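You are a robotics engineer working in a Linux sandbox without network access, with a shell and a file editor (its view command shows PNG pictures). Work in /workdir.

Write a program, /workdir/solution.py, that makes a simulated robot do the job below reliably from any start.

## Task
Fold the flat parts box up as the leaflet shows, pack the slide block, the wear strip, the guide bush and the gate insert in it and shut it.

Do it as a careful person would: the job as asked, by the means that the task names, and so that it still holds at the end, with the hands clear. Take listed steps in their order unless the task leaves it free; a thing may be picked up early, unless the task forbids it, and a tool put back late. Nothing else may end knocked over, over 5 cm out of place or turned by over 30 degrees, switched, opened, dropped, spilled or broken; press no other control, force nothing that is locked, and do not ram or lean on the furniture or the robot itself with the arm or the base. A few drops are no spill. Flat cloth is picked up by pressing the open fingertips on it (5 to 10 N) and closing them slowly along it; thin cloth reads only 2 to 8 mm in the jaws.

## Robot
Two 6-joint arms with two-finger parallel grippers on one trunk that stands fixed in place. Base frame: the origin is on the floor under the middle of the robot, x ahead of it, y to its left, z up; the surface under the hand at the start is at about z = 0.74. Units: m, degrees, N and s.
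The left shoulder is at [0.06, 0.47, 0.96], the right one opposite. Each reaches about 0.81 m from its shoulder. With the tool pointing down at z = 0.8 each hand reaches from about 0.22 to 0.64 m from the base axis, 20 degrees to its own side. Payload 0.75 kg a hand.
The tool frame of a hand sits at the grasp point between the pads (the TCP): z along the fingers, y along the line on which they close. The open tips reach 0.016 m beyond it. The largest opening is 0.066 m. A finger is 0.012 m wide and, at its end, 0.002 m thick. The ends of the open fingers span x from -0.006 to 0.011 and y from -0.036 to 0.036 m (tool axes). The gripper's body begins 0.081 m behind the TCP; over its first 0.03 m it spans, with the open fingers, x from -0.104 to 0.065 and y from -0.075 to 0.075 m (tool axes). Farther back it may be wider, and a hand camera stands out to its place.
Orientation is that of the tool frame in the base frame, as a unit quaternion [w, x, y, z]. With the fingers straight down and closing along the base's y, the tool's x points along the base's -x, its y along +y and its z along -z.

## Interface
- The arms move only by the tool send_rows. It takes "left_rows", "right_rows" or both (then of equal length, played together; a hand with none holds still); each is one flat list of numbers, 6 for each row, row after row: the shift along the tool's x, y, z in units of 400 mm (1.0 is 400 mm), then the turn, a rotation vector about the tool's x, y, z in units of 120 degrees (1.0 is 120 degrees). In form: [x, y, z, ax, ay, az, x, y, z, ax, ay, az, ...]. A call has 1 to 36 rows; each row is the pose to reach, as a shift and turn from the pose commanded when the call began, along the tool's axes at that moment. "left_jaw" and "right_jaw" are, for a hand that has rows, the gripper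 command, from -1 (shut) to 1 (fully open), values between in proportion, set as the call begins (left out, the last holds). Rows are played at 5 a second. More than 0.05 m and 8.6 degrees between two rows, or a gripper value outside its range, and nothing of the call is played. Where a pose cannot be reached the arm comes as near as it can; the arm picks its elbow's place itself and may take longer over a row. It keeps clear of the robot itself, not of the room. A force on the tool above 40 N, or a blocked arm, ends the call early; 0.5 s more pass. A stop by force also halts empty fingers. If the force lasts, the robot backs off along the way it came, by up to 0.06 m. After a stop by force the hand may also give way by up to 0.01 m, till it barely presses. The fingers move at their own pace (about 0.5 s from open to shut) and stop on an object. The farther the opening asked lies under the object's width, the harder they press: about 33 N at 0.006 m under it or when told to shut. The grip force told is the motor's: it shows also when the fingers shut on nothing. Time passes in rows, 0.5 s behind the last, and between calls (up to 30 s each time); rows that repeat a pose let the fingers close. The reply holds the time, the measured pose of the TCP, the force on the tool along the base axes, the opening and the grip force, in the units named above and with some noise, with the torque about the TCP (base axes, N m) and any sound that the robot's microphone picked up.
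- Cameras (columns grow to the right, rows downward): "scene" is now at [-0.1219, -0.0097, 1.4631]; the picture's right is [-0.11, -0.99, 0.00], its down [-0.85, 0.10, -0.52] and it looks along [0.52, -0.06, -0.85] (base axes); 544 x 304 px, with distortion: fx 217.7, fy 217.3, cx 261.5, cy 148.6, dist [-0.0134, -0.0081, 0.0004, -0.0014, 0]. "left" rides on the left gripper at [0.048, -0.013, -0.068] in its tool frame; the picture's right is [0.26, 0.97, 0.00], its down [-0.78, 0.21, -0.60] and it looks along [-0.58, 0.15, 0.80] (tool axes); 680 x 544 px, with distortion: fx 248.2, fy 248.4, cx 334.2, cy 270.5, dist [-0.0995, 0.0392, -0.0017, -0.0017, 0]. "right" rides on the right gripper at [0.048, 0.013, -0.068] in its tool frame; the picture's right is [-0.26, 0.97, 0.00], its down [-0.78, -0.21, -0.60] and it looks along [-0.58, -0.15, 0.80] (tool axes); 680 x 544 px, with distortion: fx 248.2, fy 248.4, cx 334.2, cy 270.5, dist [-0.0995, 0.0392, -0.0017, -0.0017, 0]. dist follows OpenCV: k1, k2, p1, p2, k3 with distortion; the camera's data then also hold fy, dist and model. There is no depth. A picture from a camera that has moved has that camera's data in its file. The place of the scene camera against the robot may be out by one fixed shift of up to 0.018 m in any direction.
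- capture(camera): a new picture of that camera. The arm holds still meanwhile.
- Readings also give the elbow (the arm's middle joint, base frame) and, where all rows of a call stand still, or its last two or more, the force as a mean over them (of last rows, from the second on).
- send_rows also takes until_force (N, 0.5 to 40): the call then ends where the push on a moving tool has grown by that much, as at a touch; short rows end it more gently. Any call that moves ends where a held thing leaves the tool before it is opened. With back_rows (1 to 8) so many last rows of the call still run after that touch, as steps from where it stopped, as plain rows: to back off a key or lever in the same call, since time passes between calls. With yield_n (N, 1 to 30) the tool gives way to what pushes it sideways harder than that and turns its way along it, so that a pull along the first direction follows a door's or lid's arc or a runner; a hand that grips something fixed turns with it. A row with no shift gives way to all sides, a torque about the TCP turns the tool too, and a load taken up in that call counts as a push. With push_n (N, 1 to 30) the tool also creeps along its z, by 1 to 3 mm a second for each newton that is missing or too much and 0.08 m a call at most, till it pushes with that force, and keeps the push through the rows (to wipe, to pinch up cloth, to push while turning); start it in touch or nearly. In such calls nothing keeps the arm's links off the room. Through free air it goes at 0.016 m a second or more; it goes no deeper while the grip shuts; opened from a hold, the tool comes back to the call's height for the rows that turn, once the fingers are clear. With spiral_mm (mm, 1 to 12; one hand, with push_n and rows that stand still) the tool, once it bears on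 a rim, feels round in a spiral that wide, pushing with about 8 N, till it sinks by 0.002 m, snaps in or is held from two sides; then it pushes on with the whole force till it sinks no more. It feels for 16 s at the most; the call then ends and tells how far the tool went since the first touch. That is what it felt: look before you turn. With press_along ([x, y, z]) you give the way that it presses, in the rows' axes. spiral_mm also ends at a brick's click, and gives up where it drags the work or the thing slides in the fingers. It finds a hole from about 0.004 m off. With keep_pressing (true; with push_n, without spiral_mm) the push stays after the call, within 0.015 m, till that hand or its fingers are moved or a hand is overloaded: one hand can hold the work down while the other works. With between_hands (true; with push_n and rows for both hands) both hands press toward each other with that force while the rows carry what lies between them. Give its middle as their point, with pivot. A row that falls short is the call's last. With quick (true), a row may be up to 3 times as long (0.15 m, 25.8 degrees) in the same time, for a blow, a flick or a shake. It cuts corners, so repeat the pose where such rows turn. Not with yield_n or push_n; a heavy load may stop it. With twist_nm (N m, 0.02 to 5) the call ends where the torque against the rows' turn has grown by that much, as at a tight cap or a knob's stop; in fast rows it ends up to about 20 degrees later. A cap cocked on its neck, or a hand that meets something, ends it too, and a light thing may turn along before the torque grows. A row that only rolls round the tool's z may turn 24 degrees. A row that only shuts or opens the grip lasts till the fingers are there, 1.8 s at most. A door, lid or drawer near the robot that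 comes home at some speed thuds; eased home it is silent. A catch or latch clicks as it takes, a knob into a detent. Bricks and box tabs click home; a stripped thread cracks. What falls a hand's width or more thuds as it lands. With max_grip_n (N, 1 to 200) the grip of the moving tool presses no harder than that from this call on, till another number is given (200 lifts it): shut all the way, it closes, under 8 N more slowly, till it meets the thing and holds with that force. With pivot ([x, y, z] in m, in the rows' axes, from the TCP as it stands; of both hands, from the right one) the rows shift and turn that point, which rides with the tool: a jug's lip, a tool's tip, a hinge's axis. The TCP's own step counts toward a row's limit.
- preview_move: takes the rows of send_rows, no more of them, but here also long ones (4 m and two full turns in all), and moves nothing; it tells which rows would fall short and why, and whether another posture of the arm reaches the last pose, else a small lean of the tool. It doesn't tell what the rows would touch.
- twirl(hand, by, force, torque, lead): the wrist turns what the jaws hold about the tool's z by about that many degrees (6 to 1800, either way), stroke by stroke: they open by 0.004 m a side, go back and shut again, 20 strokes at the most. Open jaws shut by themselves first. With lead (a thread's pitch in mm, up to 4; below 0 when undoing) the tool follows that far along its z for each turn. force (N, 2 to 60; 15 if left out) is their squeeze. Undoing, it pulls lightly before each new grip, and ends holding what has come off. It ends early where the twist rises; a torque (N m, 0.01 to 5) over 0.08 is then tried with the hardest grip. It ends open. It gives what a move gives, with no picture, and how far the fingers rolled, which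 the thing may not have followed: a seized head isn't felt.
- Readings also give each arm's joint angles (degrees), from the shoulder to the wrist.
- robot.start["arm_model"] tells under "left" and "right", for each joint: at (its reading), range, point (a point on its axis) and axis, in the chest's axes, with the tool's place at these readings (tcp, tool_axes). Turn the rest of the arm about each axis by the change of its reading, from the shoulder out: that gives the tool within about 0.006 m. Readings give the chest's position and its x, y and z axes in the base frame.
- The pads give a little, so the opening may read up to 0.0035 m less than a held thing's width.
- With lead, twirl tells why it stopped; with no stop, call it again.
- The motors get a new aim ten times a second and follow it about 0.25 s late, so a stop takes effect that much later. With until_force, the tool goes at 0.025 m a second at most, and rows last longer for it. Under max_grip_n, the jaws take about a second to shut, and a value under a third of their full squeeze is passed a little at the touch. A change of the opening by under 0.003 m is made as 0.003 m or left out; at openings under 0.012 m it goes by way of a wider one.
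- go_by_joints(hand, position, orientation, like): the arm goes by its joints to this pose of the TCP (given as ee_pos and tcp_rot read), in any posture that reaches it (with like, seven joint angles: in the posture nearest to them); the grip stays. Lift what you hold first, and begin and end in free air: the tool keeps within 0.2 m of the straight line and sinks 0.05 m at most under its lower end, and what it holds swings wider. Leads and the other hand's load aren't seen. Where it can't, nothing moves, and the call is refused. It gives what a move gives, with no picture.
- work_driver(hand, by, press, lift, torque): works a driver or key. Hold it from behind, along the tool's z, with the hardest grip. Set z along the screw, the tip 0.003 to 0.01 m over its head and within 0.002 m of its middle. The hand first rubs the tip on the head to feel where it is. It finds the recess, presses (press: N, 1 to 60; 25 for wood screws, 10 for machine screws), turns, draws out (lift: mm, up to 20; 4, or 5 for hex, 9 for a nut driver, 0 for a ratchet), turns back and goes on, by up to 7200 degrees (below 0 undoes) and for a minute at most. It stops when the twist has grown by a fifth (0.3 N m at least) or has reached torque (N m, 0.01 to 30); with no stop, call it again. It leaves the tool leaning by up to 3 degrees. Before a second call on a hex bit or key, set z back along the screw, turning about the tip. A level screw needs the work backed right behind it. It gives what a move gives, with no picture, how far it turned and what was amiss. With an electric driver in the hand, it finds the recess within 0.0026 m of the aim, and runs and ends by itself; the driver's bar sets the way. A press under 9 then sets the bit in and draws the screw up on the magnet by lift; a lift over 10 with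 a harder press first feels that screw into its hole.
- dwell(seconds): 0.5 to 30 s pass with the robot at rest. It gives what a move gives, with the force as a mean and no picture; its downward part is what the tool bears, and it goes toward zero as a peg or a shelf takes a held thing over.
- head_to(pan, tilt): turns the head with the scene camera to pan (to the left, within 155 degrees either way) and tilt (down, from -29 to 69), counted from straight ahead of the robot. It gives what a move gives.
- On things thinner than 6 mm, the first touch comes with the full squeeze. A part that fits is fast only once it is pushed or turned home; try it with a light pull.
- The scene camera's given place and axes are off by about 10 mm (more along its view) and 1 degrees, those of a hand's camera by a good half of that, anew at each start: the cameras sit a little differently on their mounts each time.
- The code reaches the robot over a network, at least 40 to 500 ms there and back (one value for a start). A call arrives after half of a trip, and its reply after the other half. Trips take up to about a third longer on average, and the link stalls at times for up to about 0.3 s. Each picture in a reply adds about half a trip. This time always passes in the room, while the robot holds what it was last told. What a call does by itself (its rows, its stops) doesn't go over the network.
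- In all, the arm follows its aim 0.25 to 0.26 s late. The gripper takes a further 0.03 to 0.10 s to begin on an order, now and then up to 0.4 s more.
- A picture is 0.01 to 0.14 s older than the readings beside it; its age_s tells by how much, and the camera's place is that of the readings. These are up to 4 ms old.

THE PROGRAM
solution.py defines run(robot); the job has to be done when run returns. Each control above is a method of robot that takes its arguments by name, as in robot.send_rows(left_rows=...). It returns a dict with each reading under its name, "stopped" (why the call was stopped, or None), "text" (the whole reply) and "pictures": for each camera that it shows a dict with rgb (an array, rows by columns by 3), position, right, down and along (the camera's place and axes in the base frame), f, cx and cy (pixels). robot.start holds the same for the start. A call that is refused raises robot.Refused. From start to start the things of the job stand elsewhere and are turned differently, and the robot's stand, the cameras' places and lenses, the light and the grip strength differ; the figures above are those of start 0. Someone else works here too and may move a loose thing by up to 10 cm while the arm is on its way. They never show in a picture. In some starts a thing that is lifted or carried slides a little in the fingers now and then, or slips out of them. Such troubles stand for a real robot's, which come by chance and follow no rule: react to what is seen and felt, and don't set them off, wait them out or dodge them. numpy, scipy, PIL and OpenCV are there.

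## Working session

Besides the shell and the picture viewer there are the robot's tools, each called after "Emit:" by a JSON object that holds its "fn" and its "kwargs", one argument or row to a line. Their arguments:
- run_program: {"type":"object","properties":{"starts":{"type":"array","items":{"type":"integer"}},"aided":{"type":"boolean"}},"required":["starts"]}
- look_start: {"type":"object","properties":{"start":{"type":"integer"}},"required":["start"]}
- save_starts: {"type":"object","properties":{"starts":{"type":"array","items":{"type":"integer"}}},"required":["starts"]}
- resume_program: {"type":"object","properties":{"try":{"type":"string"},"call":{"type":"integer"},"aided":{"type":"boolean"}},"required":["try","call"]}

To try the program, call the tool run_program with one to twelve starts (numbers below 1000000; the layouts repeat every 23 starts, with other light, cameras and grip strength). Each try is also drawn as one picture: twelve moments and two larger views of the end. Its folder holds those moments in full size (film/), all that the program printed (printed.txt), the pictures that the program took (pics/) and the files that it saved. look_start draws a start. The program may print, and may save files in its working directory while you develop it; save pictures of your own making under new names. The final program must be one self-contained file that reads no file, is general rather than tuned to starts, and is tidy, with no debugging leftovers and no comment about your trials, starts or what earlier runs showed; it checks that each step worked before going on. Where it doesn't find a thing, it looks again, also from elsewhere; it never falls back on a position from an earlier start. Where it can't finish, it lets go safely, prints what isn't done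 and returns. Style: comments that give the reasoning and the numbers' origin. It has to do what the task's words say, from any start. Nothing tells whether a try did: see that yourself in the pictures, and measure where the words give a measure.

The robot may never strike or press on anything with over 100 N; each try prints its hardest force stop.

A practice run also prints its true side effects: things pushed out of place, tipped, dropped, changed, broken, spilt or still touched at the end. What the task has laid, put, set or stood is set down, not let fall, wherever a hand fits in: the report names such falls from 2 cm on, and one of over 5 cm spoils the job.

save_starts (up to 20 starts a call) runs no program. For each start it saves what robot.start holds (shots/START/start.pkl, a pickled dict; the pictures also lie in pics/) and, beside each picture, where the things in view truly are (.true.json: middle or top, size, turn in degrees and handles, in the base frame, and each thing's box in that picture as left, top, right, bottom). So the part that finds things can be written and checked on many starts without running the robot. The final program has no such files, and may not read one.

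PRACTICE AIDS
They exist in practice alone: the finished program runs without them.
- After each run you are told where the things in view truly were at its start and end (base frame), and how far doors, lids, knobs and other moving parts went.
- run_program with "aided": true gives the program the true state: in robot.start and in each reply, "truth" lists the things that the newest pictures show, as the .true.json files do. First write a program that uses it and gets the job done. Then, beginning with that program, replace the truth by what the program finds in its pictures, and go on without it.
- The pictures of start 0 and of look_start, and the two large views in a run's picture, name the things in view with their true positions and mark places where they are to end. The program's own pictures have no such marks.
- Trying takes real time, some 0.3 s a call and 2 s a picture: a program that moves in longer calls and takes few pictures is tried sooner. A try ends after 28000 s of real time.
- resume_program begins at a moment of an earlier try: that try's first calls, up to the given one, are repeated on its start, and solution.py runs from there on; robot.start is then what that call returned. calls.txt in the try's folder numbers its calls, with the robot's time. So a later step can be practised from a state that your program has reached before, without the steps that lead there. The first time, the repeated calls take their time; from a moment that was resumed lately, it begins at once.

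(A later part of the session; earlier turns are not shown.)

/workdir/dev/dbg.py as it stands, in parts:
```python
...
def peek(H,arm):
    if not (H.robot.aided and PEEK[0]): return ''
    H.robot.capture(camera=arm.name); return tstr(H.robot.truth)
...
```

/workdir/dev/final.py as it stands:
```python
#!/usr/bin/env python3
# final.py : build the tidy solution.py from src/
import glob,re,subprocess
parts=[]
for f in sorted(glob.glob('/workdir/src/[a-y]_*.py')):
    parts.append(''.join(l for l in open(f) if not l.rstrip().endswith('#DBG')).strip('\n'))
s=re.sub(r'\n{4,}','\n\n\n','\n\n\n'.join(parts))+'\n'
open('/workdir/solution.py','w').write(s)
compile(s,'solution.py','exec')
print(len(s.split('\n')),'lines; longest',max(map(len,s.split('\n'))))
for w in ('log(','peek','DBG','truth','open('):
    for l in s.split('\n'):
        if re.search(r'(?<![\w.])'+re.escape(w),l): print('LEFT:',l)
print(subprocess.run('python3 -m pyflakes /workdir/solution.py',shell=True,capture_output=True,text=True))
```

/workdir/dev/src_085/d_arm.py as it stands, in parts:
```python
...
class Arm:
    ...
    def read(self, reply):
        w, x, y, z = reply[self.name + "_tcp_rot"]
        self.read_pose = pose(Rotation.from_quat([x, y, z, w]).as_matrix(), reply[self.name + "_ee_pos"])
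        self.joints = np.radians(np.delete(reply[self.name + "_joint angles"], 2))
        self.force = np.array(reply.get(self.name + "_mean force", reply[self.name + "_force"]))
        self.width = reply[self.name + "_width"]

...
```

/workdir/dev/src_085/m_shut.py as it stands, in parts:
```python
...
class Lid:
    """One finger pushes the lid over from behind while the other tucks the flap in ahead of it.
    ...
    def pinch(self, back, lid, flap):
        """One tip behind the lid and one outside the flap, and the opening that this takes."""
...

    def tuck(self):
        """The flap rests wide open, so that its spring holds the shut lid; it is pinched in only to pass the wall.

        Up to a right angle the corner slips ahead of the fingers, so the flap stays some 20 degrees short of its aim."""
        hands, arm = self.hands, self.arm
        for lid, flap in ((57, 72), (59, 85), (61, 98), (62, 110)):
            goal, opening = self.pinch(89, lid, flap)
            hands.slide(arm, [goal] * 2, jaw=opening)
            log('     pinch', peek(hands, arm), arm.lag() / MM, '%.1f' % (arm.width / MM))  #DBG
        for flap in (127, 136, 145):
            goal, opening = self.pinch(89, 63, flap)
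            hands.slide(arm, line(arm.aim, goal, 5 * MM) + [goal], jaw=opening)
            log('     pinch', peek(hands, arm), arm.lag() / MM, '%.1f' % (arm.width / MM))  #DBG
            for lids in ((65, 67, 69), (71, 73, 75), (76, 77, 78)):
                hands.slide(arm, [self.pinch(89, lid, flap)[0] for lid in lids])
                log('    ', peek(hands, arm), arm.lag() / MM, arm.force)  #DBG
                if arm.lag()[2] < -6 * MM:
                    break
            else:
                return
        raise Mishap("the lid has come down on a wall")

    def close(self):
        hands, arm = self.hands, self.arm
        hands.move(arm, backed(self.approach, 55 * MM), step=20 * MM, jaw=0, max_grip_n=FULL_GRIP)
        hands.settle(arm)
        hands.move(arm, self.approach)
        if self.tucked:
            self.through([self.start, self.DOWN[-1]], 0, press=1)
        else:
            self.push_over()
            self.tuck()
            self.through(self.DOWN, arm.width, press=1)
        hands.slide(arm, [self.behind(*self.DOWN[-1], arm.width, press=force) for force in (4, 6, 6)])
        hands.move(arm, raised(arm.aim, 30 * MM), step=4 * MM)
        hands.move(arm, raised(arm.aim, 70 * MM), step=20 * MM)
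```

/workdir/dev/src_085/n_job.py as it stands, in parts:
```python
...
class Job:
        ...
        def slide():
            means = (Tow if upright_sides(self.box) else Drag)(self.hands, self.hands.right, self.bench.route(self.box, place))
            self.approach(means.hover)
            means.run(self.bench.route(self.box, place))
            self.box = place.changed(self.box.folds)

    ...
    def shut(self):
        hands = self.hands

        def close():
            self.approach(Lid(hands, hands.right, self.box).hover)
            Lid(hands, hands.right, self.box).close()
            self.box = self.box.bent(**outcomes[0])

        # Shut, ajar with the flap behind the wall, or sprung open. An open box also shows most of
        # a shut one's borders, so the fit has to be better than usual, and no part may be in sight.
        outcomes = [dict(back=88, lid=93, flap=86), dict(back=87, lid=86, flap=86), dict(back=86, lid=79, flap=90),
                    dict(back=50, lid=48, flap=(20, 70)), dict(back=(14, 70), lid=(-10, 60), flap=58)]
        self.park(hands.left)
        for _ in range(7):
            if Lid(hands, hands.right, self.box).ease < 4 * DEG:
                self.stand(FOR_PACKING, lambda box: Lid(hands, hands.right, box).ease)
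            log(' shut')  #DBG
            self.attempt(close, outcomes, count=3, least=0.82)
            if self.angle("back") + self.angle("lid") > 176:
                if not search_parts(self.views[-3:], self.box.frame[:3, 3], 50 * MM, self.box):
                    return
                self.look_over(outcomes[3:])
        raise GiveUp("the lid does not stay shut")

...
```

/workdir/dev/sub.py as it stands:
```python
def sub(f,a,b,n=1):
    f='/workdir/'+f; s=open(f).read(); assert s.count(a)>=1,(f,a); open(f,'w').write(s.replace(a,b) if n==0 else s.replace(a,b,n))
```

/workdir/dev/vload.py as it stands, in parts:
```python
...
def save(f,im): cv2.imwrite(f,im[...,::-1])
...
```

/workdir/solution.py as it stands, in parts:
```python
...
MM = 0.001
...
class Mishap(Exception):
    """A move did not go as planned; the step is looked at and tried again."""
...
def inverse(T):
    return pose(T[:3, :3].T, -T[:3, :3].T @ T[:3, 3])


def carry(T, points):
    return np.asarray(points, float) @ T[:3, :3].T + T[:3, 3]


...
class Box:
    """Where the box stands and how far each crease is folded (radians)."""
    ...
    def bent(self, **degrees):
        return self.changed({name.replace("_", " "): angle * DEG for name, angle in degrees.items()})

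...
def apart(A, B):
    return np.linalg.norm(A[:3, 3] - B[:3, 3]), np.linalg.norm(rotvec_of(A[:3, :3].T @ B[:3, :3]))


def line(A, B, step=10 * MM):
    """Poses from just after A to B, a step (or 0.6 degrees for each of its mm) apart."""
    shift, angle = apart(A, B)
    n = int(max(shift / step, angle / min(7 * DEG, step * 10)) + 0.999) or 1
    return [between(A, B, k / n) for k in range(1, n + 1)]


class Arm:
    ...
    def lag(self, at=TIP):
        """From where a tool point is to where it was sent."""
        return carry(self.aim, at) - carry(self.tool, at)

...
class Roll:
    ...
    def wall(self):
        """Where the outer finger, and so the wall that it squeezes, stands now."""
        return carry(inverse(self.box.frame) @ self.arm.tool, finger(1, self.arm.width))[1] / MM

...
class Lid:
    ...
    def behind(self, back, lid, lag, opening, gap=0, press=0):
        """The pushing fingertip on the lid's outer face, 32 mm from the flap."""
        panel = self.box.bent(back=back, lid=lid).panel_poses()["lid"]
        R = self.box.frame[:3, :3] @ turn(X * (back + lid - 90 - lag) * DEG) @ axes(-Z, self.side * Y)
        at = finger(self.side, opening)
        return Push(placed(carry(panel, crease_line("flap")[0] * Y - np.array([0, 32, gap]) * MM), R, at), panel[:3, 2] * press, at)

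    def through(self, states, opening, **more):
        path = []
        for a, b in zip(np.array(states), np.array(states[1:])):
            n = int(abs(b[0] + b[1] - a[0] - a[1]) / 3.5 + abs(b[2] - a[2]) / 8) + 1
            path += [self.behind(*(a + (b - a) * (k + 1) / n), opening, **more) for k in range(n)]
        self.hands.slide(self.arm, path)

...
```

```bash
cd /workdir; for s in 82:114 82:117 85:150; do python3 dev/show.py $s 17 17 | cut -c1-130 | grep -v "pinch .* [34][0-9]\.[0-9]$" | head -40; done; grep -n "    def slide" -A 26 dev/src_084/d_arm.py; grep -n "    def settle" -A 18 dev/src_084/d_arm.py; grep -n "def lag" -A 5 dev/src_084/d_arm.py; sed -n 45,85p dev/src_084/g_follow.py; grep -n "def peek" -A 10 dev/*.py dev/src_084/*.py | head -14
```

```text
== 082_start114
STEP 17 shut the lid call 1236 t=1968 real 3322
 shut
 [-2 0 -1]
 [2 -2 -0] [-6 -11 2]
 [3 -4. -4] [-6 -12 7]
 [2 -4 -9] [-6 -12 12]
 pinch [3 -3 1] 26.5
 [1 -1 0] [-5 -11 2]
 [2 -1 -0] [-6 -14 2]
 [3 -3 -2. ] [-5 -11 5]
 [1 -1 -7]
 seen 1276 fit 0.76 doubt 1 err 0 -1 0 FLAP+22 WRONG | [342 -123 y-155] BW=50 WT=80 RBE=86 LBE=86 LID=51 FLAP=36
 seen 1279 fit 0.77 doubt 1 err 0 -1 0 FLAP+22 WRONG | [342 -123 y-155]
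 seen 1288 fit 0.75 doubt 1 err 0 -1 0 FLAP+22 WRONG | [342 -123 y-155]
 seen 1288 fit 0.74 doubt 3 err 0 -1 0 FLAP+22 RFE-7 LFE-9 WRONG | [342 -123 y-155]
 search 0.45
 search 0.45
 search 0.45
 search 0.39
 seen 1299 fit 0.72 doubt 0 err -1 -1 0 FLAP+22 WRONG | [342 -123 y-155]
 seen 1299 fit 0.72 doubt 8 err -1 -1 0 FLAP+22 RFE-10 RBE-33 LFE-8 WRONG | [342 -123 y-155]
GAVE UP shut the lid the box cannot be made out Traceback (most recent call last):
 File "solution.py", line 2401, in run
 job.carry_out(to_do[0][1])
 ~~~~~~~~~~~~~^^^^^^^^^^^^^
 File "solution.py", line 2047, in carry_out
 return step()
 File "solution.py", line 2372, in shut
 self.attempt(close, outcomes, count=3, least=0.82)
 ~~~~~~~~~~~~^^^^^^^^^^^^^^^^^^^^^^^^^^^^^^^^^^^^^^
 File "solution.py", line 2035, in attempt
 return self.look_over(outcomes, count, least)
 ~~~~~~~~~~~~~~^^^^^^^^^^^^^^^^^^^^^^^^
 File "solution.py", line 1997, in look_over
 raise GiveUp("the box cannot be made out")
<run_path>.GiveUp: the box cannot be made out

END FAILED t=2155 real 4027 [349 -126 741 y-155 t0] RS=89 BW=50 RBE=86 LBE=86 LID=51 FLAP=36 RW=88 LW=89
== 082_start117
STEP 17 shut the lid call 1150 t=1753 real 3127
 shut
 [-3. 0 -0]
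 pinch [7 -7 -1. ] 29.6
 [8. -6 -2] [-5. -10 2]
 [7 -5 -7. ] [-5 -10 9]
 pinch [8 -5 1] 26.8
 [8 -5 -0] [-5. -10 2]
 [8 -6 -2. ] [-4 -9 4]
 [9 -7 -3] [-3 -8 5]
 [4 -4 -7]
 seen 1192 fit 0.74 doubt 1 err -0 1 -0 FLAP+18 RBE-3 WRONG | [321 -117 y-149] BW=51 RBE=86 LBE=86 LID=51 FLAP=38
 seen 1195 fit 0.76 doubt 1 err -0 1 -0 FLAP+19 RBE-3 WRONG | [321 -117 y-149]
 seen 1204 fit 0.80 doubt 0 err 0 -0 -0 BW+35 LID+41 FLAP+47 RBE-3 WRONG | [321 -117 y-149]
END DONE t=1899 real 3553 [328 -116 741 y-149 t0] RS=89 BW=51 RBE=86 LBE=86 LID=51 FLAP=38 RW=89 LW=88
== 085_start150
STEP 17 shut the lid call 1263 t=1926 real 3453
 shut
 [-3 1. -1]
 pinch [7 -6 -1] 27.4
 [8 -7 -1] [-5 -10 2]
 [8 -6 -7] [-7 -12 9]
 pinch [10 -9. -0] 25.2
 [9 -6. -0] [-5 -11 1]
 [7 -5 -7] [-6 -14. 11]
 pinch [10 -8 -0] 21.6
 [10 -7 -1] [-6. -11 2. ]
 [9. -7 -8] [-7 -13 10]
 MISHAP the lid has come down on a wall
 seen 1305 fit 0.90 doubt 1 err -0 -0 0 | [330 -107 y-154] BW=48 RBE=86 LBE=86 LID=42 RW=92 LW=91
 shut
 seen 1308 fit 0.90 err -0 -1 0 LW+3 | [330 -107 y-154]
 [-1 -3 -5]
 pinch [5 -5 -1] 27.6
 [6 -5 -0] [-6. -9 2]
 [5 -5 -7] [-8 -12 10]
 pinch [8 -8 0] 25.6
 [7 -6 -1] [-5 -9 3. ]
 [6 -5 -7] [-5 -11 11. ]
 pinch [7. -6 -0] 20.8
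 [7 -5 -1] [-6. -9 2]
 [6 -5 -5] [-7 -10 8]
 [6 -6. -11] [-6 -12 13]
 MISHAP the lid has come down on a wall
 seen 1344 fit 0.89 doubt 1 err 1 0 -0 RBE-5 LW+5 | [336 -122 y-153] RS=91 RBE=88 LID=44
 shut
 seen 1347 fit 0.89 err 0 -0 -0 RBE-5 LW+6 | [336 -122 y-153]
 [-10 0. -10]
 pinch [6 -5 -1] 28.8
 [6 -5 -1] [-4 -6 4]
 [6 -4 -0] [-5 -9 3]
 [6 -4 -0] [-5 -10 2]
 [0 0 0]
 seen 1379 fit 0.95 doubt 0 err 0 -1 -0 RBE-7 LBE-3 LW+6 | [339 -114 y-152] LS=92 BW=88 RBE=90 LBE=90 LID=95 FLAP=84 RW=90
END DONE t=2150 real 3970 [346 -116 741 y-152 t0] RS=92 BW=88 WT=82 RBE=90 LBE=90 RFE=90 LID=95 RW=90
286:    def slide(self, arm, path, **options):
287-        """Like play, where card is meant to slide out of the jaws: the robot's stop for that is passed over."""
288-        for _ in range(2):
289-            try:
290-                return self.play(arm, path, **options)
291-            except Mishap as why:
292-                row = re.search(r"row (\d+).*left the tool", str(why))
293-                if not row:
294-                    raise
295-                path = path[min(int(row[1]), len(path)) - 1:]
296-                other = self.left if arm is self.right else self.right
297-                self.play(other, [other.goal])
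298-        self.play(arm, path, **options)
299-
300-    def move(self, arm, *poses, step=10 * MM, **options):
301-        """Straight lines through the poses."""
302-        path = [arm.aim]
303-        for T in poses:
304-            path += line(path[-1], T, step)
305-        self.play(arm, path[1:], **options)
306-
307-    def set_jaws(self, arm, opening, squeeze=FULL_GRIP):
308-        self.play(arm, [arm.goal], opening, max_grip_n=squeeze)
309-
310-    def settle(self, arm, at=TIP, within=1.2 * MM):
311-        """In free air: work off what friction has left of the last move."""
312-        for _ in range(4):
310:    def settle(self, arm, at=TIP, within=1.2 * MM):
311-        """In free air: work off what friction has left of the last move."""
312-        for _ in range(4):
313-            if np.linalg.norm(arm.lag(at)) < within:
314-                break
315-            arm.correct(at)
316-            self.play(arm, [arm.aim])
317-
318-    def look(self, arm):
319-        """A picture from a hand; opening the jaws clears the view and lets the arm come to rest."""
320-        self.set_jaws(arm, OPEN)
321-        view = View(self.robot.capture(camera=arm.name)["pictures"][arm.name])
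322-        view.camera = arm.camera
323-        keep(self, view, arm.name)  #DBG
324-        return view
187:    def lag(self, at=TIP):
188-        """From where a tool point is to where it was sent."""
189-        return carry(self.aim, at) - carry(self.tool, at)
190-
191-    def restart(self):
192-        """Drop the last aim and go on from where the hand stands."""
def follow(views, box, outcome, slack):
    """Find the box again near where it was. An outcome gives, for the creases that have changed, degrees or a range of them."""
    unsure = {name: angles for name, angles in outcome.items() if isinstance(angles, tuple)}
    box = box.changed({name: angle * DEG for name, angle in outcome.items() if name not in unsure})
    known = [n for n in PANELS if not any(n in family(name) for name in unsure)]
    outlines = [Outline(view, box, panels=known) for view in views]

    def place_score(shift):
        move = box.changed(shift=shift).frame @ inverse(box.frame)
        return sum(border_score(v, o, v.project(carry(move, o.points)), 4) for v, o in zip(views, outlines))

    shifts = np.arange(-slack, slack + MM, 4 * MM)
    turns = np.arange(-slack, slack + MM, 5 * MM) * 6
    places, starts = sorted(((dx, dy, da) for dx in shifts for dy in shifts for da in turns), key=place_score), []
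    # The box has many parallel edges, so the coarse search's best place may be a false one.
    while places and len(starts) < 3:
        starts.append(places[-1])
        places = [place for place in places if np.hypot(*np.subtract(place, starts[-1])[:2]) > 5 * MM]
    box = max((refine(views, box.changed(shift=start), [], (8, 5, 3), known) for start in starts), key=lambda fitted: fitted.support)

    def likeliest(start, name, count):
        """The angles at which the panel's borders show best. Borders that should show and do not count against."""
        trials = [start.changed({name: angle * DEG}) for angle in range(unsure[name][0], unsure[name][1] + 1, 2)]
        outlines = [[Outline(view, trial, panels=family(name)) for view in views] for trial in trials]
        score = np.array([sum(border_score(o.view, o, o.pixels, 2) - 0.05 * len(o.pixels) for o in each) for each in outlines])
        peaks = [k for k in np.argsort(-score) if score[k] >= score[max(k - 2, 0):k + 3].max()]
        return [trials[k] for k in peaks[:count]]

    trials = [box]
    for name in unsure:
        trials = [trial for start in trials for trial in likeliest(start, name, 4 if len(trials) == 1 else 1)]
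    free = [n for n in CREASES if n in unsure or abs(box.folds[n]) > 3 * DEG]
    return max((refine(views, trial, free, (4, 3, 2), unsure=unsure) for trial in trials), key=lambda fitted: fitted.support)
dev/dbg.py:44:def peek(H,arm):
dev/dbg.py-45-    if not (H.robot.aided and PEEK[0]): return ''
dev/dbg.py-46-    H.robot.capture(camera=arm.name); return tstr(H.robot.truth)
dev/dbg.py-47-def tips(f,what):
dev/dbg.py-48-    a=f.arm; o=[]
dev/dbg.py-49-    for sd in (-f.side,f.side):
dev/dbg.py-50-        p=carry(a.tool,finger(sd,a.width))-f.pin; o.append('(%.1f %.1f)'%((p@f.out-f.inset)/MM,(p[2]+CARD)/MM))
dev/dbg.py-51-    log('    .',what,'A',o[0],'B',o[1],'w %.1f g %.1f'%(a.width/MM,f.hands.reply[a.name+'_grasp_force']),a.force,peek(f.hands,a) if VERBOSE[0] else '')
dev/dbg.py-52-def calibrated(job):
dev/dbg.py-53-    t=true_box(job.hands.robot.truth)
dev/dbg.py-54-    job.off=np.array([job.box.x-t.x,job.box.y-t.y,0]) if t else np.zeros(3); log('OFF',job.off/MM,'scene err',job.scene_error[:3,3]/MM,rotvec_of(job.scene_error[:3,:3])/DEG)
--
dev/solution_076.py:2224:def peek(H,arm):
dev/solution_076.py-2225-    if not (H.robot.aided and PEEK[0]): return ''
```

```bash
cd /workdir; python3 - <<'EOF'
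import glob,re
for r in ['080','081','082','083','085']:
    for d in sorted(glob.glob(f'runs/{r}_start*')):
        L=open(d+'/log.txt').read()
        if 'shut the lid call' not in L: continue
        pre,post=L.split('shut the lid call',1)
        n=len(re.findall('GAVE UP',pre))
        att=post.split('\n shut')[1:]
        out=[]
        for a in att:
            k=a.count('pinch')-4
            s=re.findall(r'BW=(-?\d+).*?LID=(-?\d+).*?FLAP=(-?\d+)',a)
            out.append(f"r{k if k>0 else 0}{'X' if 'come down' in a else ''}:{'/'.join(s[0]) if s else ''}")
        if len(out)>1 or not out[0].startswith('r1:8'): print(d[5:],'gaveup',n,' '.join(out))
EOF
tail -45 runs/084_start211/calls.txt | cut -c1-170 | head -12
```

```text
080_start69 gaveup 0 r1:87/93/87 r0:88/95/84
080_start71 gaveup 0 r1:88/93/86 r0:88/95/84
080_start72 gaveup 0 r3X:48/42/58 r1:88/95/85
080_start83 gaveup 0 r3X:48/42/57 r1:88/93/86
082_start113 gaveup 0 r2:51/52/35
082_start114 gaveup 0 r2:50/51/36
995 1717.1 s go_by_joints
996 1718.1 s send_rows
997 1718.4 s capture
998 1720.8 s go_by_joints
999 1721.9 s send_rows
1000 1722.2 s capture
1001 1739.4 s go_by_joints
1002 1740.4 s send_rows
1003 1740.8 s capture
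1004 1744.5 s send_rows
1005 1745.5 s send_rows
1006 1746.5 s send_rowsTraceback (most recent call last):
  File "<stdin>", line 14, in <module>
IndexError: list index out of range
```

```bash
cd /workdir; python3 - <<'EOF'
import glob,re
good=[];bad=[]
for r in ['080','081','082','083','085']:
    for d in sorted(glob.glob(f'runs/{r}_start*')):
        L=open(d+'/log.txt').read()
        if 'shut the lid call' not in L: continue
        for a in L.split('shut the lid call',1)[1].split('\n shut')[1:]:
            p=a.split('pinch')
            if len(p)<6: continue
            z=[float(m.split()[2]) for m in re.findall(r'\n +\[([^\]]*)\] +\[',p[5])]
            s=re.findall(r'BW=(-?\d+).*?LID=(-?\d+).*?FLAP=(-?\d+)',a)
            ok=len(p)==6 and s and int(s[0][0])>80 and int(s[0][2])>70
            (good if ok else bad).append((d[5:8]+d[14:],z,len(p)-5,s[:1]))
print(len(good),sorted(min(g[1]) for g in good)[:12])
print(len(bad)); print([b[1] for b in bad if b[2]>1]); print([b for b in bad if b[2]==1])
print([(b[0],b[2],b[3]) for b in bad if b[2]>1 and b[3] and int(b[3][0][0])>80])
EOF
```

```text
41 [-5.8, -5.8, -5.3, -3.0, -3.0, -2.9, -2.7, -2.3, -2.2, -2.1, -2.0, -1.9]
65
[[-0.2, -5.7, -10.4], [-1.2, -5.7, -10.3], [0.0, -3.1, -7.9], [-0.4, -4.3, -9.2], [-1.2, -5.8, -9.9], [0.5, -6.5], [-2.1, -7.0], [-0.9, -5.8, -10.6], [-0.3, -6.5], [-0.9, -7.0], [-0.1, -6.5], [-0.7, -6.6], [1.4, -6.7], [-1.2, -6.5], [-1.8, -10.5], [-10.3], [-1.5, -7.7], [-1.5, -6.6], [-9.8], [-8.8], [-1.1, -5.2, -9.7], [-2.1, -6.5], [-11.4], [-0.4, -5.6, -10.2], [-1.0, -6.2], [-1.3, -5.2, -9.2], [-0.1, -5.1, -9.2], [-0.7, -4.6, -8.8], [-1.8, -4.2, -8.4], [-0.2, -6.3], [-1.3, -7.1], [-0.6, -7.5], [-1.5, -4.7, -9.3], [-0.6, -5.3, -10.2], [-10.2], [1.4, -7.2], [-1.6, -8.2], [-1.0, -7.3], [-0.9, -7.3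], [-0.2, -6.8], [-0.1, -7.3], [-0.7, -5.2, -9.3], [-1.1, -8.6], [-0.7, -5.6, -10.0], [-1.4, -7.1], [2.3, -6.2], [-0.7, -5.9, -9.0], [-1.8, -7.6], [-0.2, -7.2], [-0.4, -5.1, -9.6], [-0.1, -7.2], [0.2, -7.4], [0.3, -6.6], [-1.3, -6.6], [2.5, -5.8, -10.5]]
[('082118', [0.3, -0.5, -3.0], 1, [('51', '52', '35')]), ('082122', [-2.2, -2.1, -2.7], 1, [('51', '48', '45')]), ('082123', [0.3, -0.5, -2.2], 1, [('51', '51', '33')]), ('083133', [-0.0, -0.1, -1.5], 1, [('50', '46', '92')]), ('083133', [-1.1, -0.6, -0.9], 1, [('50', '46', '92')]), ('085148', [0.8, 0.2, -2.1], 1, [('51', '53', '32')]), ('085149', [1.1, 0.4, -2.0], 1, [('51', '51', '47')]), ('085149', [1.5, 1.6, -2.5], 1, [('51', '53', '30')]), ('085154', [0.1, 0.0, -1.1], 1, [('50', '48', '41')]), ('085154', [-0.3, -0.6, -1.7], 1, [('51', '52', '35')])]
[('082119', 3, [('86', '80', '93')]), ('085143', 3, [('81', '49', '57')]), ('085143', 3, [('81', '49', '57')]), ('085153', 3, [('86', '82', '19')])]
```

```bash
cd /workdir; for d in runs/082_start* runs/083_start* runs/085_start* runs/080_start72 runs/080_start83 runs/081_start100; do echo "$(basename $d) $(grep -c sabotage $d/printed.txt) $(grep -E '^STEP 1[2-7]' $d/log.txt | sed -E 's/STEP ([0-9]+).* t=([0-9]+).*/\2/' | tr '\n' ' ') $(grep -E 'SKIP|skip|GAVE UP' $d/log.txt | cut -c1-45 | tr '\n' ';')"; done; diff <(grep '#DBG' runs/081_start100/solution.py) <(grep '#DBG' runs/082_start113/solution.py) | cut -c1-200 | head -30; diff runs/081_start100/solution.py runs/082_start113/solution.py | tail -60 | cut -c1-170
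```

```text
082_start113 6 979 1019 1252 1358 1762 1866  GAVE UP shut the lid the box cannot be made o;
082_start114 7 1198 1241 1434 1627 1853 1968  GAVE UP shut the lid the box cannot be made o;
082_start115 2 975 1014 1286 1378 1451 1563  GAVE UP shut the lid the box cannot be made o;
082_start116 7 1099 1137 1271 1422 1771 2031  
082_start117 8 1053 1090 1266 1450 1611 1753  
082_start118 6 1251 1291 1427 1613 1834 1938  GAVE UP shut the lid the box cannot be made o;
082_start119 7 1290 1332 1467 1651 1833 1996  
082_start120 6 1302 1339 1486 1587 1756 1854  GAVE UP shut the lid the box cannot be made o;
082_start121 7 1066 1105 1392 1601 1918 2071  
082_start122 7 1295 1338 1529 1716 1900 2007  GAVE UP shut the lid the box cannot be made o;
082_start123 7 974 1041 1194 1341 1504 1653  GAVE UP shut the lid the box cannot be made o;
082_start124 7 1070 1113 1434 1588 1984 2094  GAVE UP shut the lid the lid does not stay sh;
083_start125 7 1091 1157 1830 2482 2681 3081  
083_start126 8 1085 1120 2492 2637 2802 3304  
083_start127 8 1168 1209 1376 1574 2275 2586  
083_start128 8 1329 1376 2636 2813 3387 3566  
083_start129 8 1106 1144 1325 1483 1661 1961  
083_start130 8 1025 1060 1229 1370 1533 1684  
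083_start131 7 1103 1142 1435 1990 2543 2830  
083_start132 8 985 1021 2316 2848 3216 3616  
083_start133 6 1342 1384 1612 1782 3270 3459  GAVE UP shut the lid the lid does not stay sh;
083_start134 8 1017 1057 1253 1565 1748 1909  
083_start135 8 989 1026 1215 1358 1528 1836  
083_start136 8 978 1013 2263 2572 2735 2885  
085_start143 2 1287 1324 1683 1898 2020 2073  GAVE UP shut the lid the lid does not stay sh;
085_start144 4 959 1000 1107 1244 1484 1598  
085_start145 4 968 1006 1239 1434 1560 1759  
085_start146 1 931 993 1264 1440 1547 1552  GAVE UP shut the lid the box cannot be made o;
085_start147 1 1106 1154 1362 1471 1538 1609  GAVE UP shut the lid the box cannot be made o;
085_start148 4 922 963 1110 1282 1551 1780  GAVE UP shut the lid the box cannot be made o;
085_start149 3 1040 1084 1528 1688 1846 1846  GAVE UP shut the lid the box cannot be made o;
085_start150 3 1123 1180 1509 1610 1875 1926  
085_start151 4 1096 1141 1300 1494 1808 2046  
085_start152 2 1055 1097 1457 1606 1871 1934  GAVE UP shut the lid the box cannot be made o;
085_start153 3 1006 1046 1194 1540 1799 1854  GAVE UP shut the lid the box cannot be made o;
085_start154 2 1281 1320 1644 2012 2072 2127  GAVE UP shut the lid the box cannot be made o;
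080_start72 0 1418 1458 1516 1570 1702 1759  
080_start83 0 1396 1438 1553 1661 1716 1818  
081_start100 0 1298 1361 1419 1476 1530 1582  
10c10
<             tips(self, 'tilted')  #DBG
---
>         tips(self, 'tilted')  #DBG
21a22
>     log('  tipped %.2f' % score.max(), middle[0] / MM, R[0][:, 2] * 100)  #DBG
22a24
>             sabotage(self)  #DBG
24a27,28
>     log('  shove', top / MM, stroke[:3, 3] / MM, 'merit %.1f' % merit(T))  #DBG
>         log('   press', arm.lag() / MM)  #DBG
42a47
>             log('  tipped?', [v.n for v in views], target / MM, hands.robot.all.get(name))  #DBG
>             self.park(hands.left)
>             self.stand(FOR_PACKING, lambda box: packing_ease(hands.left, box))
>             self.park(hands.right)
2178,2180c2322,2324
<         set_down = False
<         for _ in range(8):
<             seen = False
---
>         set_down, tried_at = False, []
>         for _ in range(14):
>             seen, transfer = False, None
2183,2184c2327,2329
<                 self.find_part(name)
<                 if set_down and in_place(name, self.parts[name], self.box):
---
>                 flat = self.find_part(name)
>                 part = self.parts[name]
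>                 if flat and set_down and in_place(name, part, self.box):
2187,2190c2332,2341
<                 transfer = self.reach_for(name)
<                 transfer.run()
<                 set_down, self.parts[name] = True, transfer.target
<                 seen = self.still_there(name, transfer.arm)
---
>                 # Where two tries have failed, something that was not reckoned with is in the way.
>                 if flat and sum(apart(part, T)[0] < 12 * MM for T in tried_at) < 2:
>                     tried_at.append(part)
>                     transfer = self.reach_for(name)
>                     transfer.run()
>                     set_down, self.parts[name] = True, transfer.target
>                     seen = self.still_there(name, transfer.arm)
>                 else:
>                     tried_at = []
>                     shove(hands, name, self.parts, self.box)
2193a2345,2346
>                 if transfer is not None:
>                     self.parts[name] = pose(None, np.r_[transfer.arm.tool[:2, 3], TABLE + BOARD])
2200,2201d2352
<             if not set_down and packing_ease(left, self.box) < 4 * DEG:
<                 self.stand(FOR_PACKING, lambda box: packing_ease(left, box))
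2217c2368
<         for _ in range(5):
---
>         for _ in range(7):
2361a2513,2527
> SAB={}
> def sabotage(t):
>     k=SAB[t.name]=SAB.get(t.name,0)+1
>     if k>2: return
>     rng=np.random.default_rng(int(t.hands.reply['time']*1000)); n=len(t.path); i=int(rng.uniform(0,1)*n*0.93)
>     if i: t.hands.play(t.arm,t.path[:i])
>     t.hands.play(t.arm,t.path[i:i+3],jaw=t.width+3*MM)
>     R=t.hands.robot; R.dwell(seconds=1.0); R.capture(camera='scene'); p=R.all.get(t.name)
>     log('  DROP',t.name,'row',i,'of',n,'from',inbox(JOB[0].box,t.path[i][:3,3]),'to',p and inbox(JOB[0].box,np.array(p['centre'])+JOB[0].off),p and 'tilt %s'%p['tilt'],
>     raise Mishap('sabotage')
> _pack=Job.pack
> def _pack2(self,name):
>     try: _pack(self,name)
>     except GiveUp as why: log('PACK FAILED',name,why,self.hands.robot.all.get(name)); self.let_go(); self.park(self.hands.left)
> Job.pack=_pack2
```

```bash
cd /workdir; python3 - <<'EOF'
import glob,re
from PIL import Image, ImageDraw
ds=sorted(glob.glob('runs/082_start*'))
W=Image.new('RGB',(4*400,3*320))
for k,d in enumerate(ds):
    L=open(d+'/log.txt').read()
    m=re.search(r'shut the lid call (\d+)',L)
    if not m: continue
    vs=[v for v in sorted(glob.glob(d+'/v*.jpg')) if int(v[-8:-4])<=int(m[1])]
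    im=Image.open(vs[-1]).resize((400,320)); ImageDraw.Draw(im).text((5,5),d[-3:],fill=(255,0,0)); W.paste(im,(k%4*400,k//4*320))
W.save('pics/before_shut_082.png')
EOF
```

```text
(no output)
```

View /workdir/pics/before_shut_082.png

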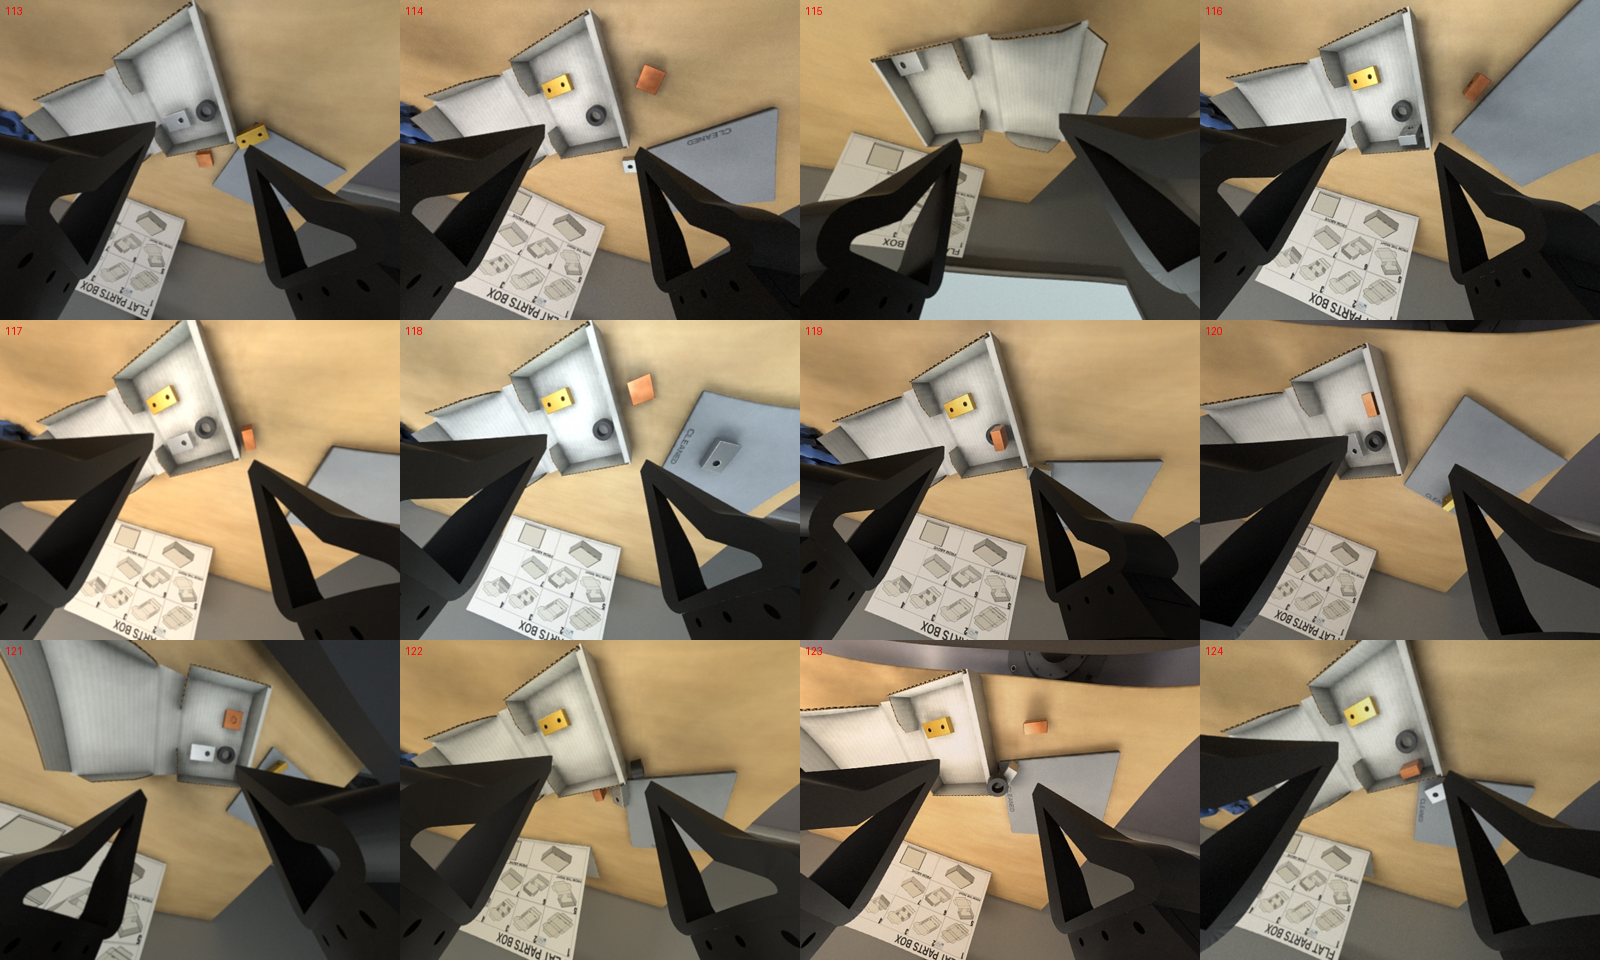

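```bash
cd /workdir; cp dev/src_084/*.py src/; python3 - <<'EOF'
exec(open('/workdir/dev/sub.py').read())
s=open('src/m_shut.py').read()
a=s.index('    def tuck(self):'); b=s.index('    def close(self):')
s=s[:a]+'''    def tuck(self, ajar):
        """The flap rests wide open, so that its spring holds the shut lid; it is pinched in only to pass the wall.

        Up to a right angle the corner slips ahead of the fingers, so the flap stays some 20 degrees short of its aim.
        With the back wall left `ajar` by some degrees, the flap comes down farther behind the front wall."""
        hands, arm, back = self.hands, self.arm, 89 - ajar
        for lid, flap in ((57, 72), (59, 85), (61, 98), (62, 110)):
            goal, opening = self.pinch(back, lid + ajar, flap)
            hands.slide(arm, [goal] * 2, jaw=opening)
            log('     pinch', peek(hands, arm), arm.lag() / MM, '%.1f' % (arm.width / MM))  #DBG
        goal, opening = self.pinch(back, 63 + ajar, 127)
        hands.slide(arm, line(arm.aim, goal, 5 * MM) + [goal], jaw=opening)
        log('     pinch', peek(hands, arm), arm.lag() / MM, '%.1f' % (arm.width / MM))  #DBG
        for lids in ((65, 67, 69), (71, 73, 75), (76, 77, 78)):
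            hands.slide(arm, [self.pinch(back, lid + ajar, 127)[0] for lid in lids])
            log('    ', peek(hands, arm), arm.lag() / MM, arm.force)  #DBG
            # A flap that has met the wall has slid in the fingers; pushing on would bend it outward.
            if arm.lag()[2] < -6 * MM:
                raise Mishap("the lid has come down on a wall")

'''+s[b:]
s=s.replace('    def close(self):','    def close(self, ajar):').replace('            self.tuck()\n','            self.tuck(ajar)\n')
open('src/m_shut.py','w').write(s)
sub('src/n_job.py','Lid(hands, hands.right, self.box).close()','Lid(hands, hands.right, self.box).close(ajar)')
sub('src/n_job.py','dict(back=50, lid=48, flap=(20, 70)), dict(back=(14, 70), lid=(-10, 60), flap=58)]','dict(back=48, lid=43, flap=58), dict(back=51, lid=51, flap=(20, 70)), dict(back=(14, 70), lid=(-10, 60), flap=58)]')
sub('src/n_job.py','''        for _ in range(7):
            if Lid(''','''        for ajar in (0, 0) + (8, 0) * 4:   # 8 degrees draw the flap back by some 5 mm
            if Lid(''')
EOF
grep -n "DEEP\|HIGH\|WALL *=" src/b_box.py | head -6; sed -n 1,22p src/b_box.py | cut -c1-160; python3 dev/final.py 2>&1 | tail -2; diff dev/solution_084.py solution.py; python3 -c "import ast;ast.parse(open('solution.py').read());print('ok')"; grep -c "DBG\|sabotage\|truth" solution.py
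```

```text
# ---------------------------------------------------------------- the box
# Box axes: origin on the table under the floor's middle, X to the box's right, Y toward the
# lid. The die-cut outline (mm) was measured on rectified pictures of the flat blank.
CARD = 2.8 * MM


def both_sides(points):
    """Whole outline from its right half."""
    return points + [(-x, y) for x, y in points[::-1]]


# name: parent, direction away from the crease, the crease's distance along it, convex pieces
PANELS = {
    "floor": (None, None, 0, [both_sides([(91.4, -71.4), (91.4, 71.4)])]),
    "front": ("floor", -Y, 71.4, [both_sides([(91.8, -120.4), (91.8, -71.4)])]),
    "top": ("front", -Y, 120.4, [both_sides([(87.7, -127.4), (87.7, -120.4)])]),
    "inner": ("top", -Y, 127.4, [both_sides([(84.6, -172.5), (87.7, -127.4)])] + [
        [(s * 34, -175.4), (s * 66, -175.4), (s * 68, -172.5), (s * 32, -172.5)] for s in (1, -1)]),
    "back": ("floor", Y, 71.4, [both_sides([(91.4, 71.4), (91.4, 120.4)])]),
    "lid": ("back", Y, 120.4, [both_sides([(87, 120.4), (87, 253.2)])]),
    "flap": ("lid", Y, 253.2, [both_sides([(81, 253.2), (71, 294)])]),
2381 lines; longest 150
CompletedProcess(args='python3 -m pyflakes /workdir/solution.py', returncode=1, stdout='', stderr='
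python3.13: No module named pyflakes\n')
1844c1844
<     def tuck(self):
---
>     def tuck(self, ajar):
1847,1848c1847,1849
<         Up to a right angle the corner slips ahead of the fingers, so the flap stays some 20 degrees short of its aim."""
<         hands, arm = self.hands, self.arm
---
>         Up to a right angle the corner slips ahead of the fingers, so the flap stays some 20 degrees short of its aim.
>         With the back wall left `ajar` by some degrees, the flap comes down farther behind the front wall."""
>         hands, arm, back = self.hands, self.arm, 89 - ajar
1850c1851
<             goal, opening = self.pinch(89, lid, flap)
---
>             goal, opening = self.pinch(back, lid + ajar, flap)
1852,1861c1853,1859
<         for flap in (127, 136, 145):
<             goal, opening = self.pinch(89, 63, flap)
<             hands.slide(arm, line(arm.aim, goal, 5 * MM) + [goal], jaw=opening)
<             for lids in ((65, 67, 69), (71, 73, 75), (76, 77, 78)):
<                 hands.slide(arm, [self.pinch(89, lid, flap)[0] for lid in lids])
<                 if arm.lag()[2] < -6 * MM:
<                     break
<             else:
<                 return
<         raise Mishap("the lid has come down on a wall")
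---
>         goal, opening = self.pinch(back, 63 + ajar, 127)
>         hands.slide(arm, line(arm.aim, goal, 5 * MM) + [goal], jaw=opening)
>         for lids in ((65, 67, 69), (71, 73, 75), (76, 77, 78)):
>             hands.slide(arm, [self.pinch(back, lid + ajar, 127)[0] for lid in lids])
>             # A flap that has met the wall has slid in the fingers; pushing on would bend it outward.
>             if arm.lag()[2] < -6 * MM:
>                 raise Mishap("the lid has come down on a wall")
1863c1861
<     def close(self):
---
>     def close(self, ajar):
1872c1870
<             self.tuck()
---
>             self.tuck(ajar)
2334c2332
<             Lid(hands, hands.right, self.box).close()
---
>             Lid(hands, hands.right, self.box).close(ajar)
2340c2338
<                     dict(back=50, lid=48, flap=(20, 70)), dict(back=(14, 70), lid=(-10, 60), flap=58)]
---
>                     dict(back=48, lid=43, flap=58), dict(back=51, lid=51, flap=(20, 70)), dict(back=(14, 70), lid=(-10, 60), flap=58)]
2342c2340
<         for _ in range(7):
---
>         for ajar in (0, 0) + (8, 0) * 4:   # 8 degrees draw the flap back by some 5 mm
ok
0
```

```bash
cd /workdir; python3 - <<'EOF'
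exec(open('/workdir/dev/sub.py').read())
sub('src/n_job.py','# 8 degrees draw the flap back by some 5 mm','# on the 49 mm high back wall, 8 degrees draw the flap back by 7 mm')
EOF
python3 dev/final.py 2>&1 | head -1; rm -rf dev/src_086; cp -r src dev/src_086; cp solution.py dev/solution_086.py; python3 - <<'EOF'
import importlib.util, numpy as np
sp=importlib.util.spec_from_file_location('s','/workdir/solution.py'); s=importlib.util.module_from_spec(sp); sp.loader.exec_module(s)
box=s.Box(0.33,-0.1,np.radians(-155),{n:0.0 for n in s.CREASES}).bent(back=30,lid=0,flap=57)
class Arm:
    aim=np.eye(4); width=0.03
    def path_ease(self,p): return 1
    def lag(self,*a): return np.zeros(3)
class H:
    def __init__(self): self.rows=[]
    def slide(self,arm,path,**k):
        for T in path:
            T=getattr(T,'T',T) if not isinstance(T,np.ndarray) else T
            self.rows.append(T); arm.aim=T
for ajar in (0,8):
    h,a=H(),Arm(); L=s.Lid(h,a,box); a.aim=L.behind(90,55,68,0.058).T; h.rows=[a.aim]
    L.tuck(ajar); L.through(L.DOWN,0.03,press=1)
    st=[s.apart(p,q) for p,q in zip(h.rows,h.rows[1:])]
    print(ajar,len(h.rows),'max step mm %.1f deg %.1f'%(max(x[0] for x in st)*1e3,np.degrees(max(x[1] for x in st))), np.round(s.carry(s.inverse(box.frame),L.pinch(89-ajar,73+ajar,127)[0][:3,3])*1e3,1))
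EOF
```

```text
2381 lines; longest 150
0 34 max step mm 6.7 deg 12.8 [  3.2 -44.2  87.8]
8 34 max step mm 10.5 deg 12.8 [  3.2 -37.4  87.2]
```

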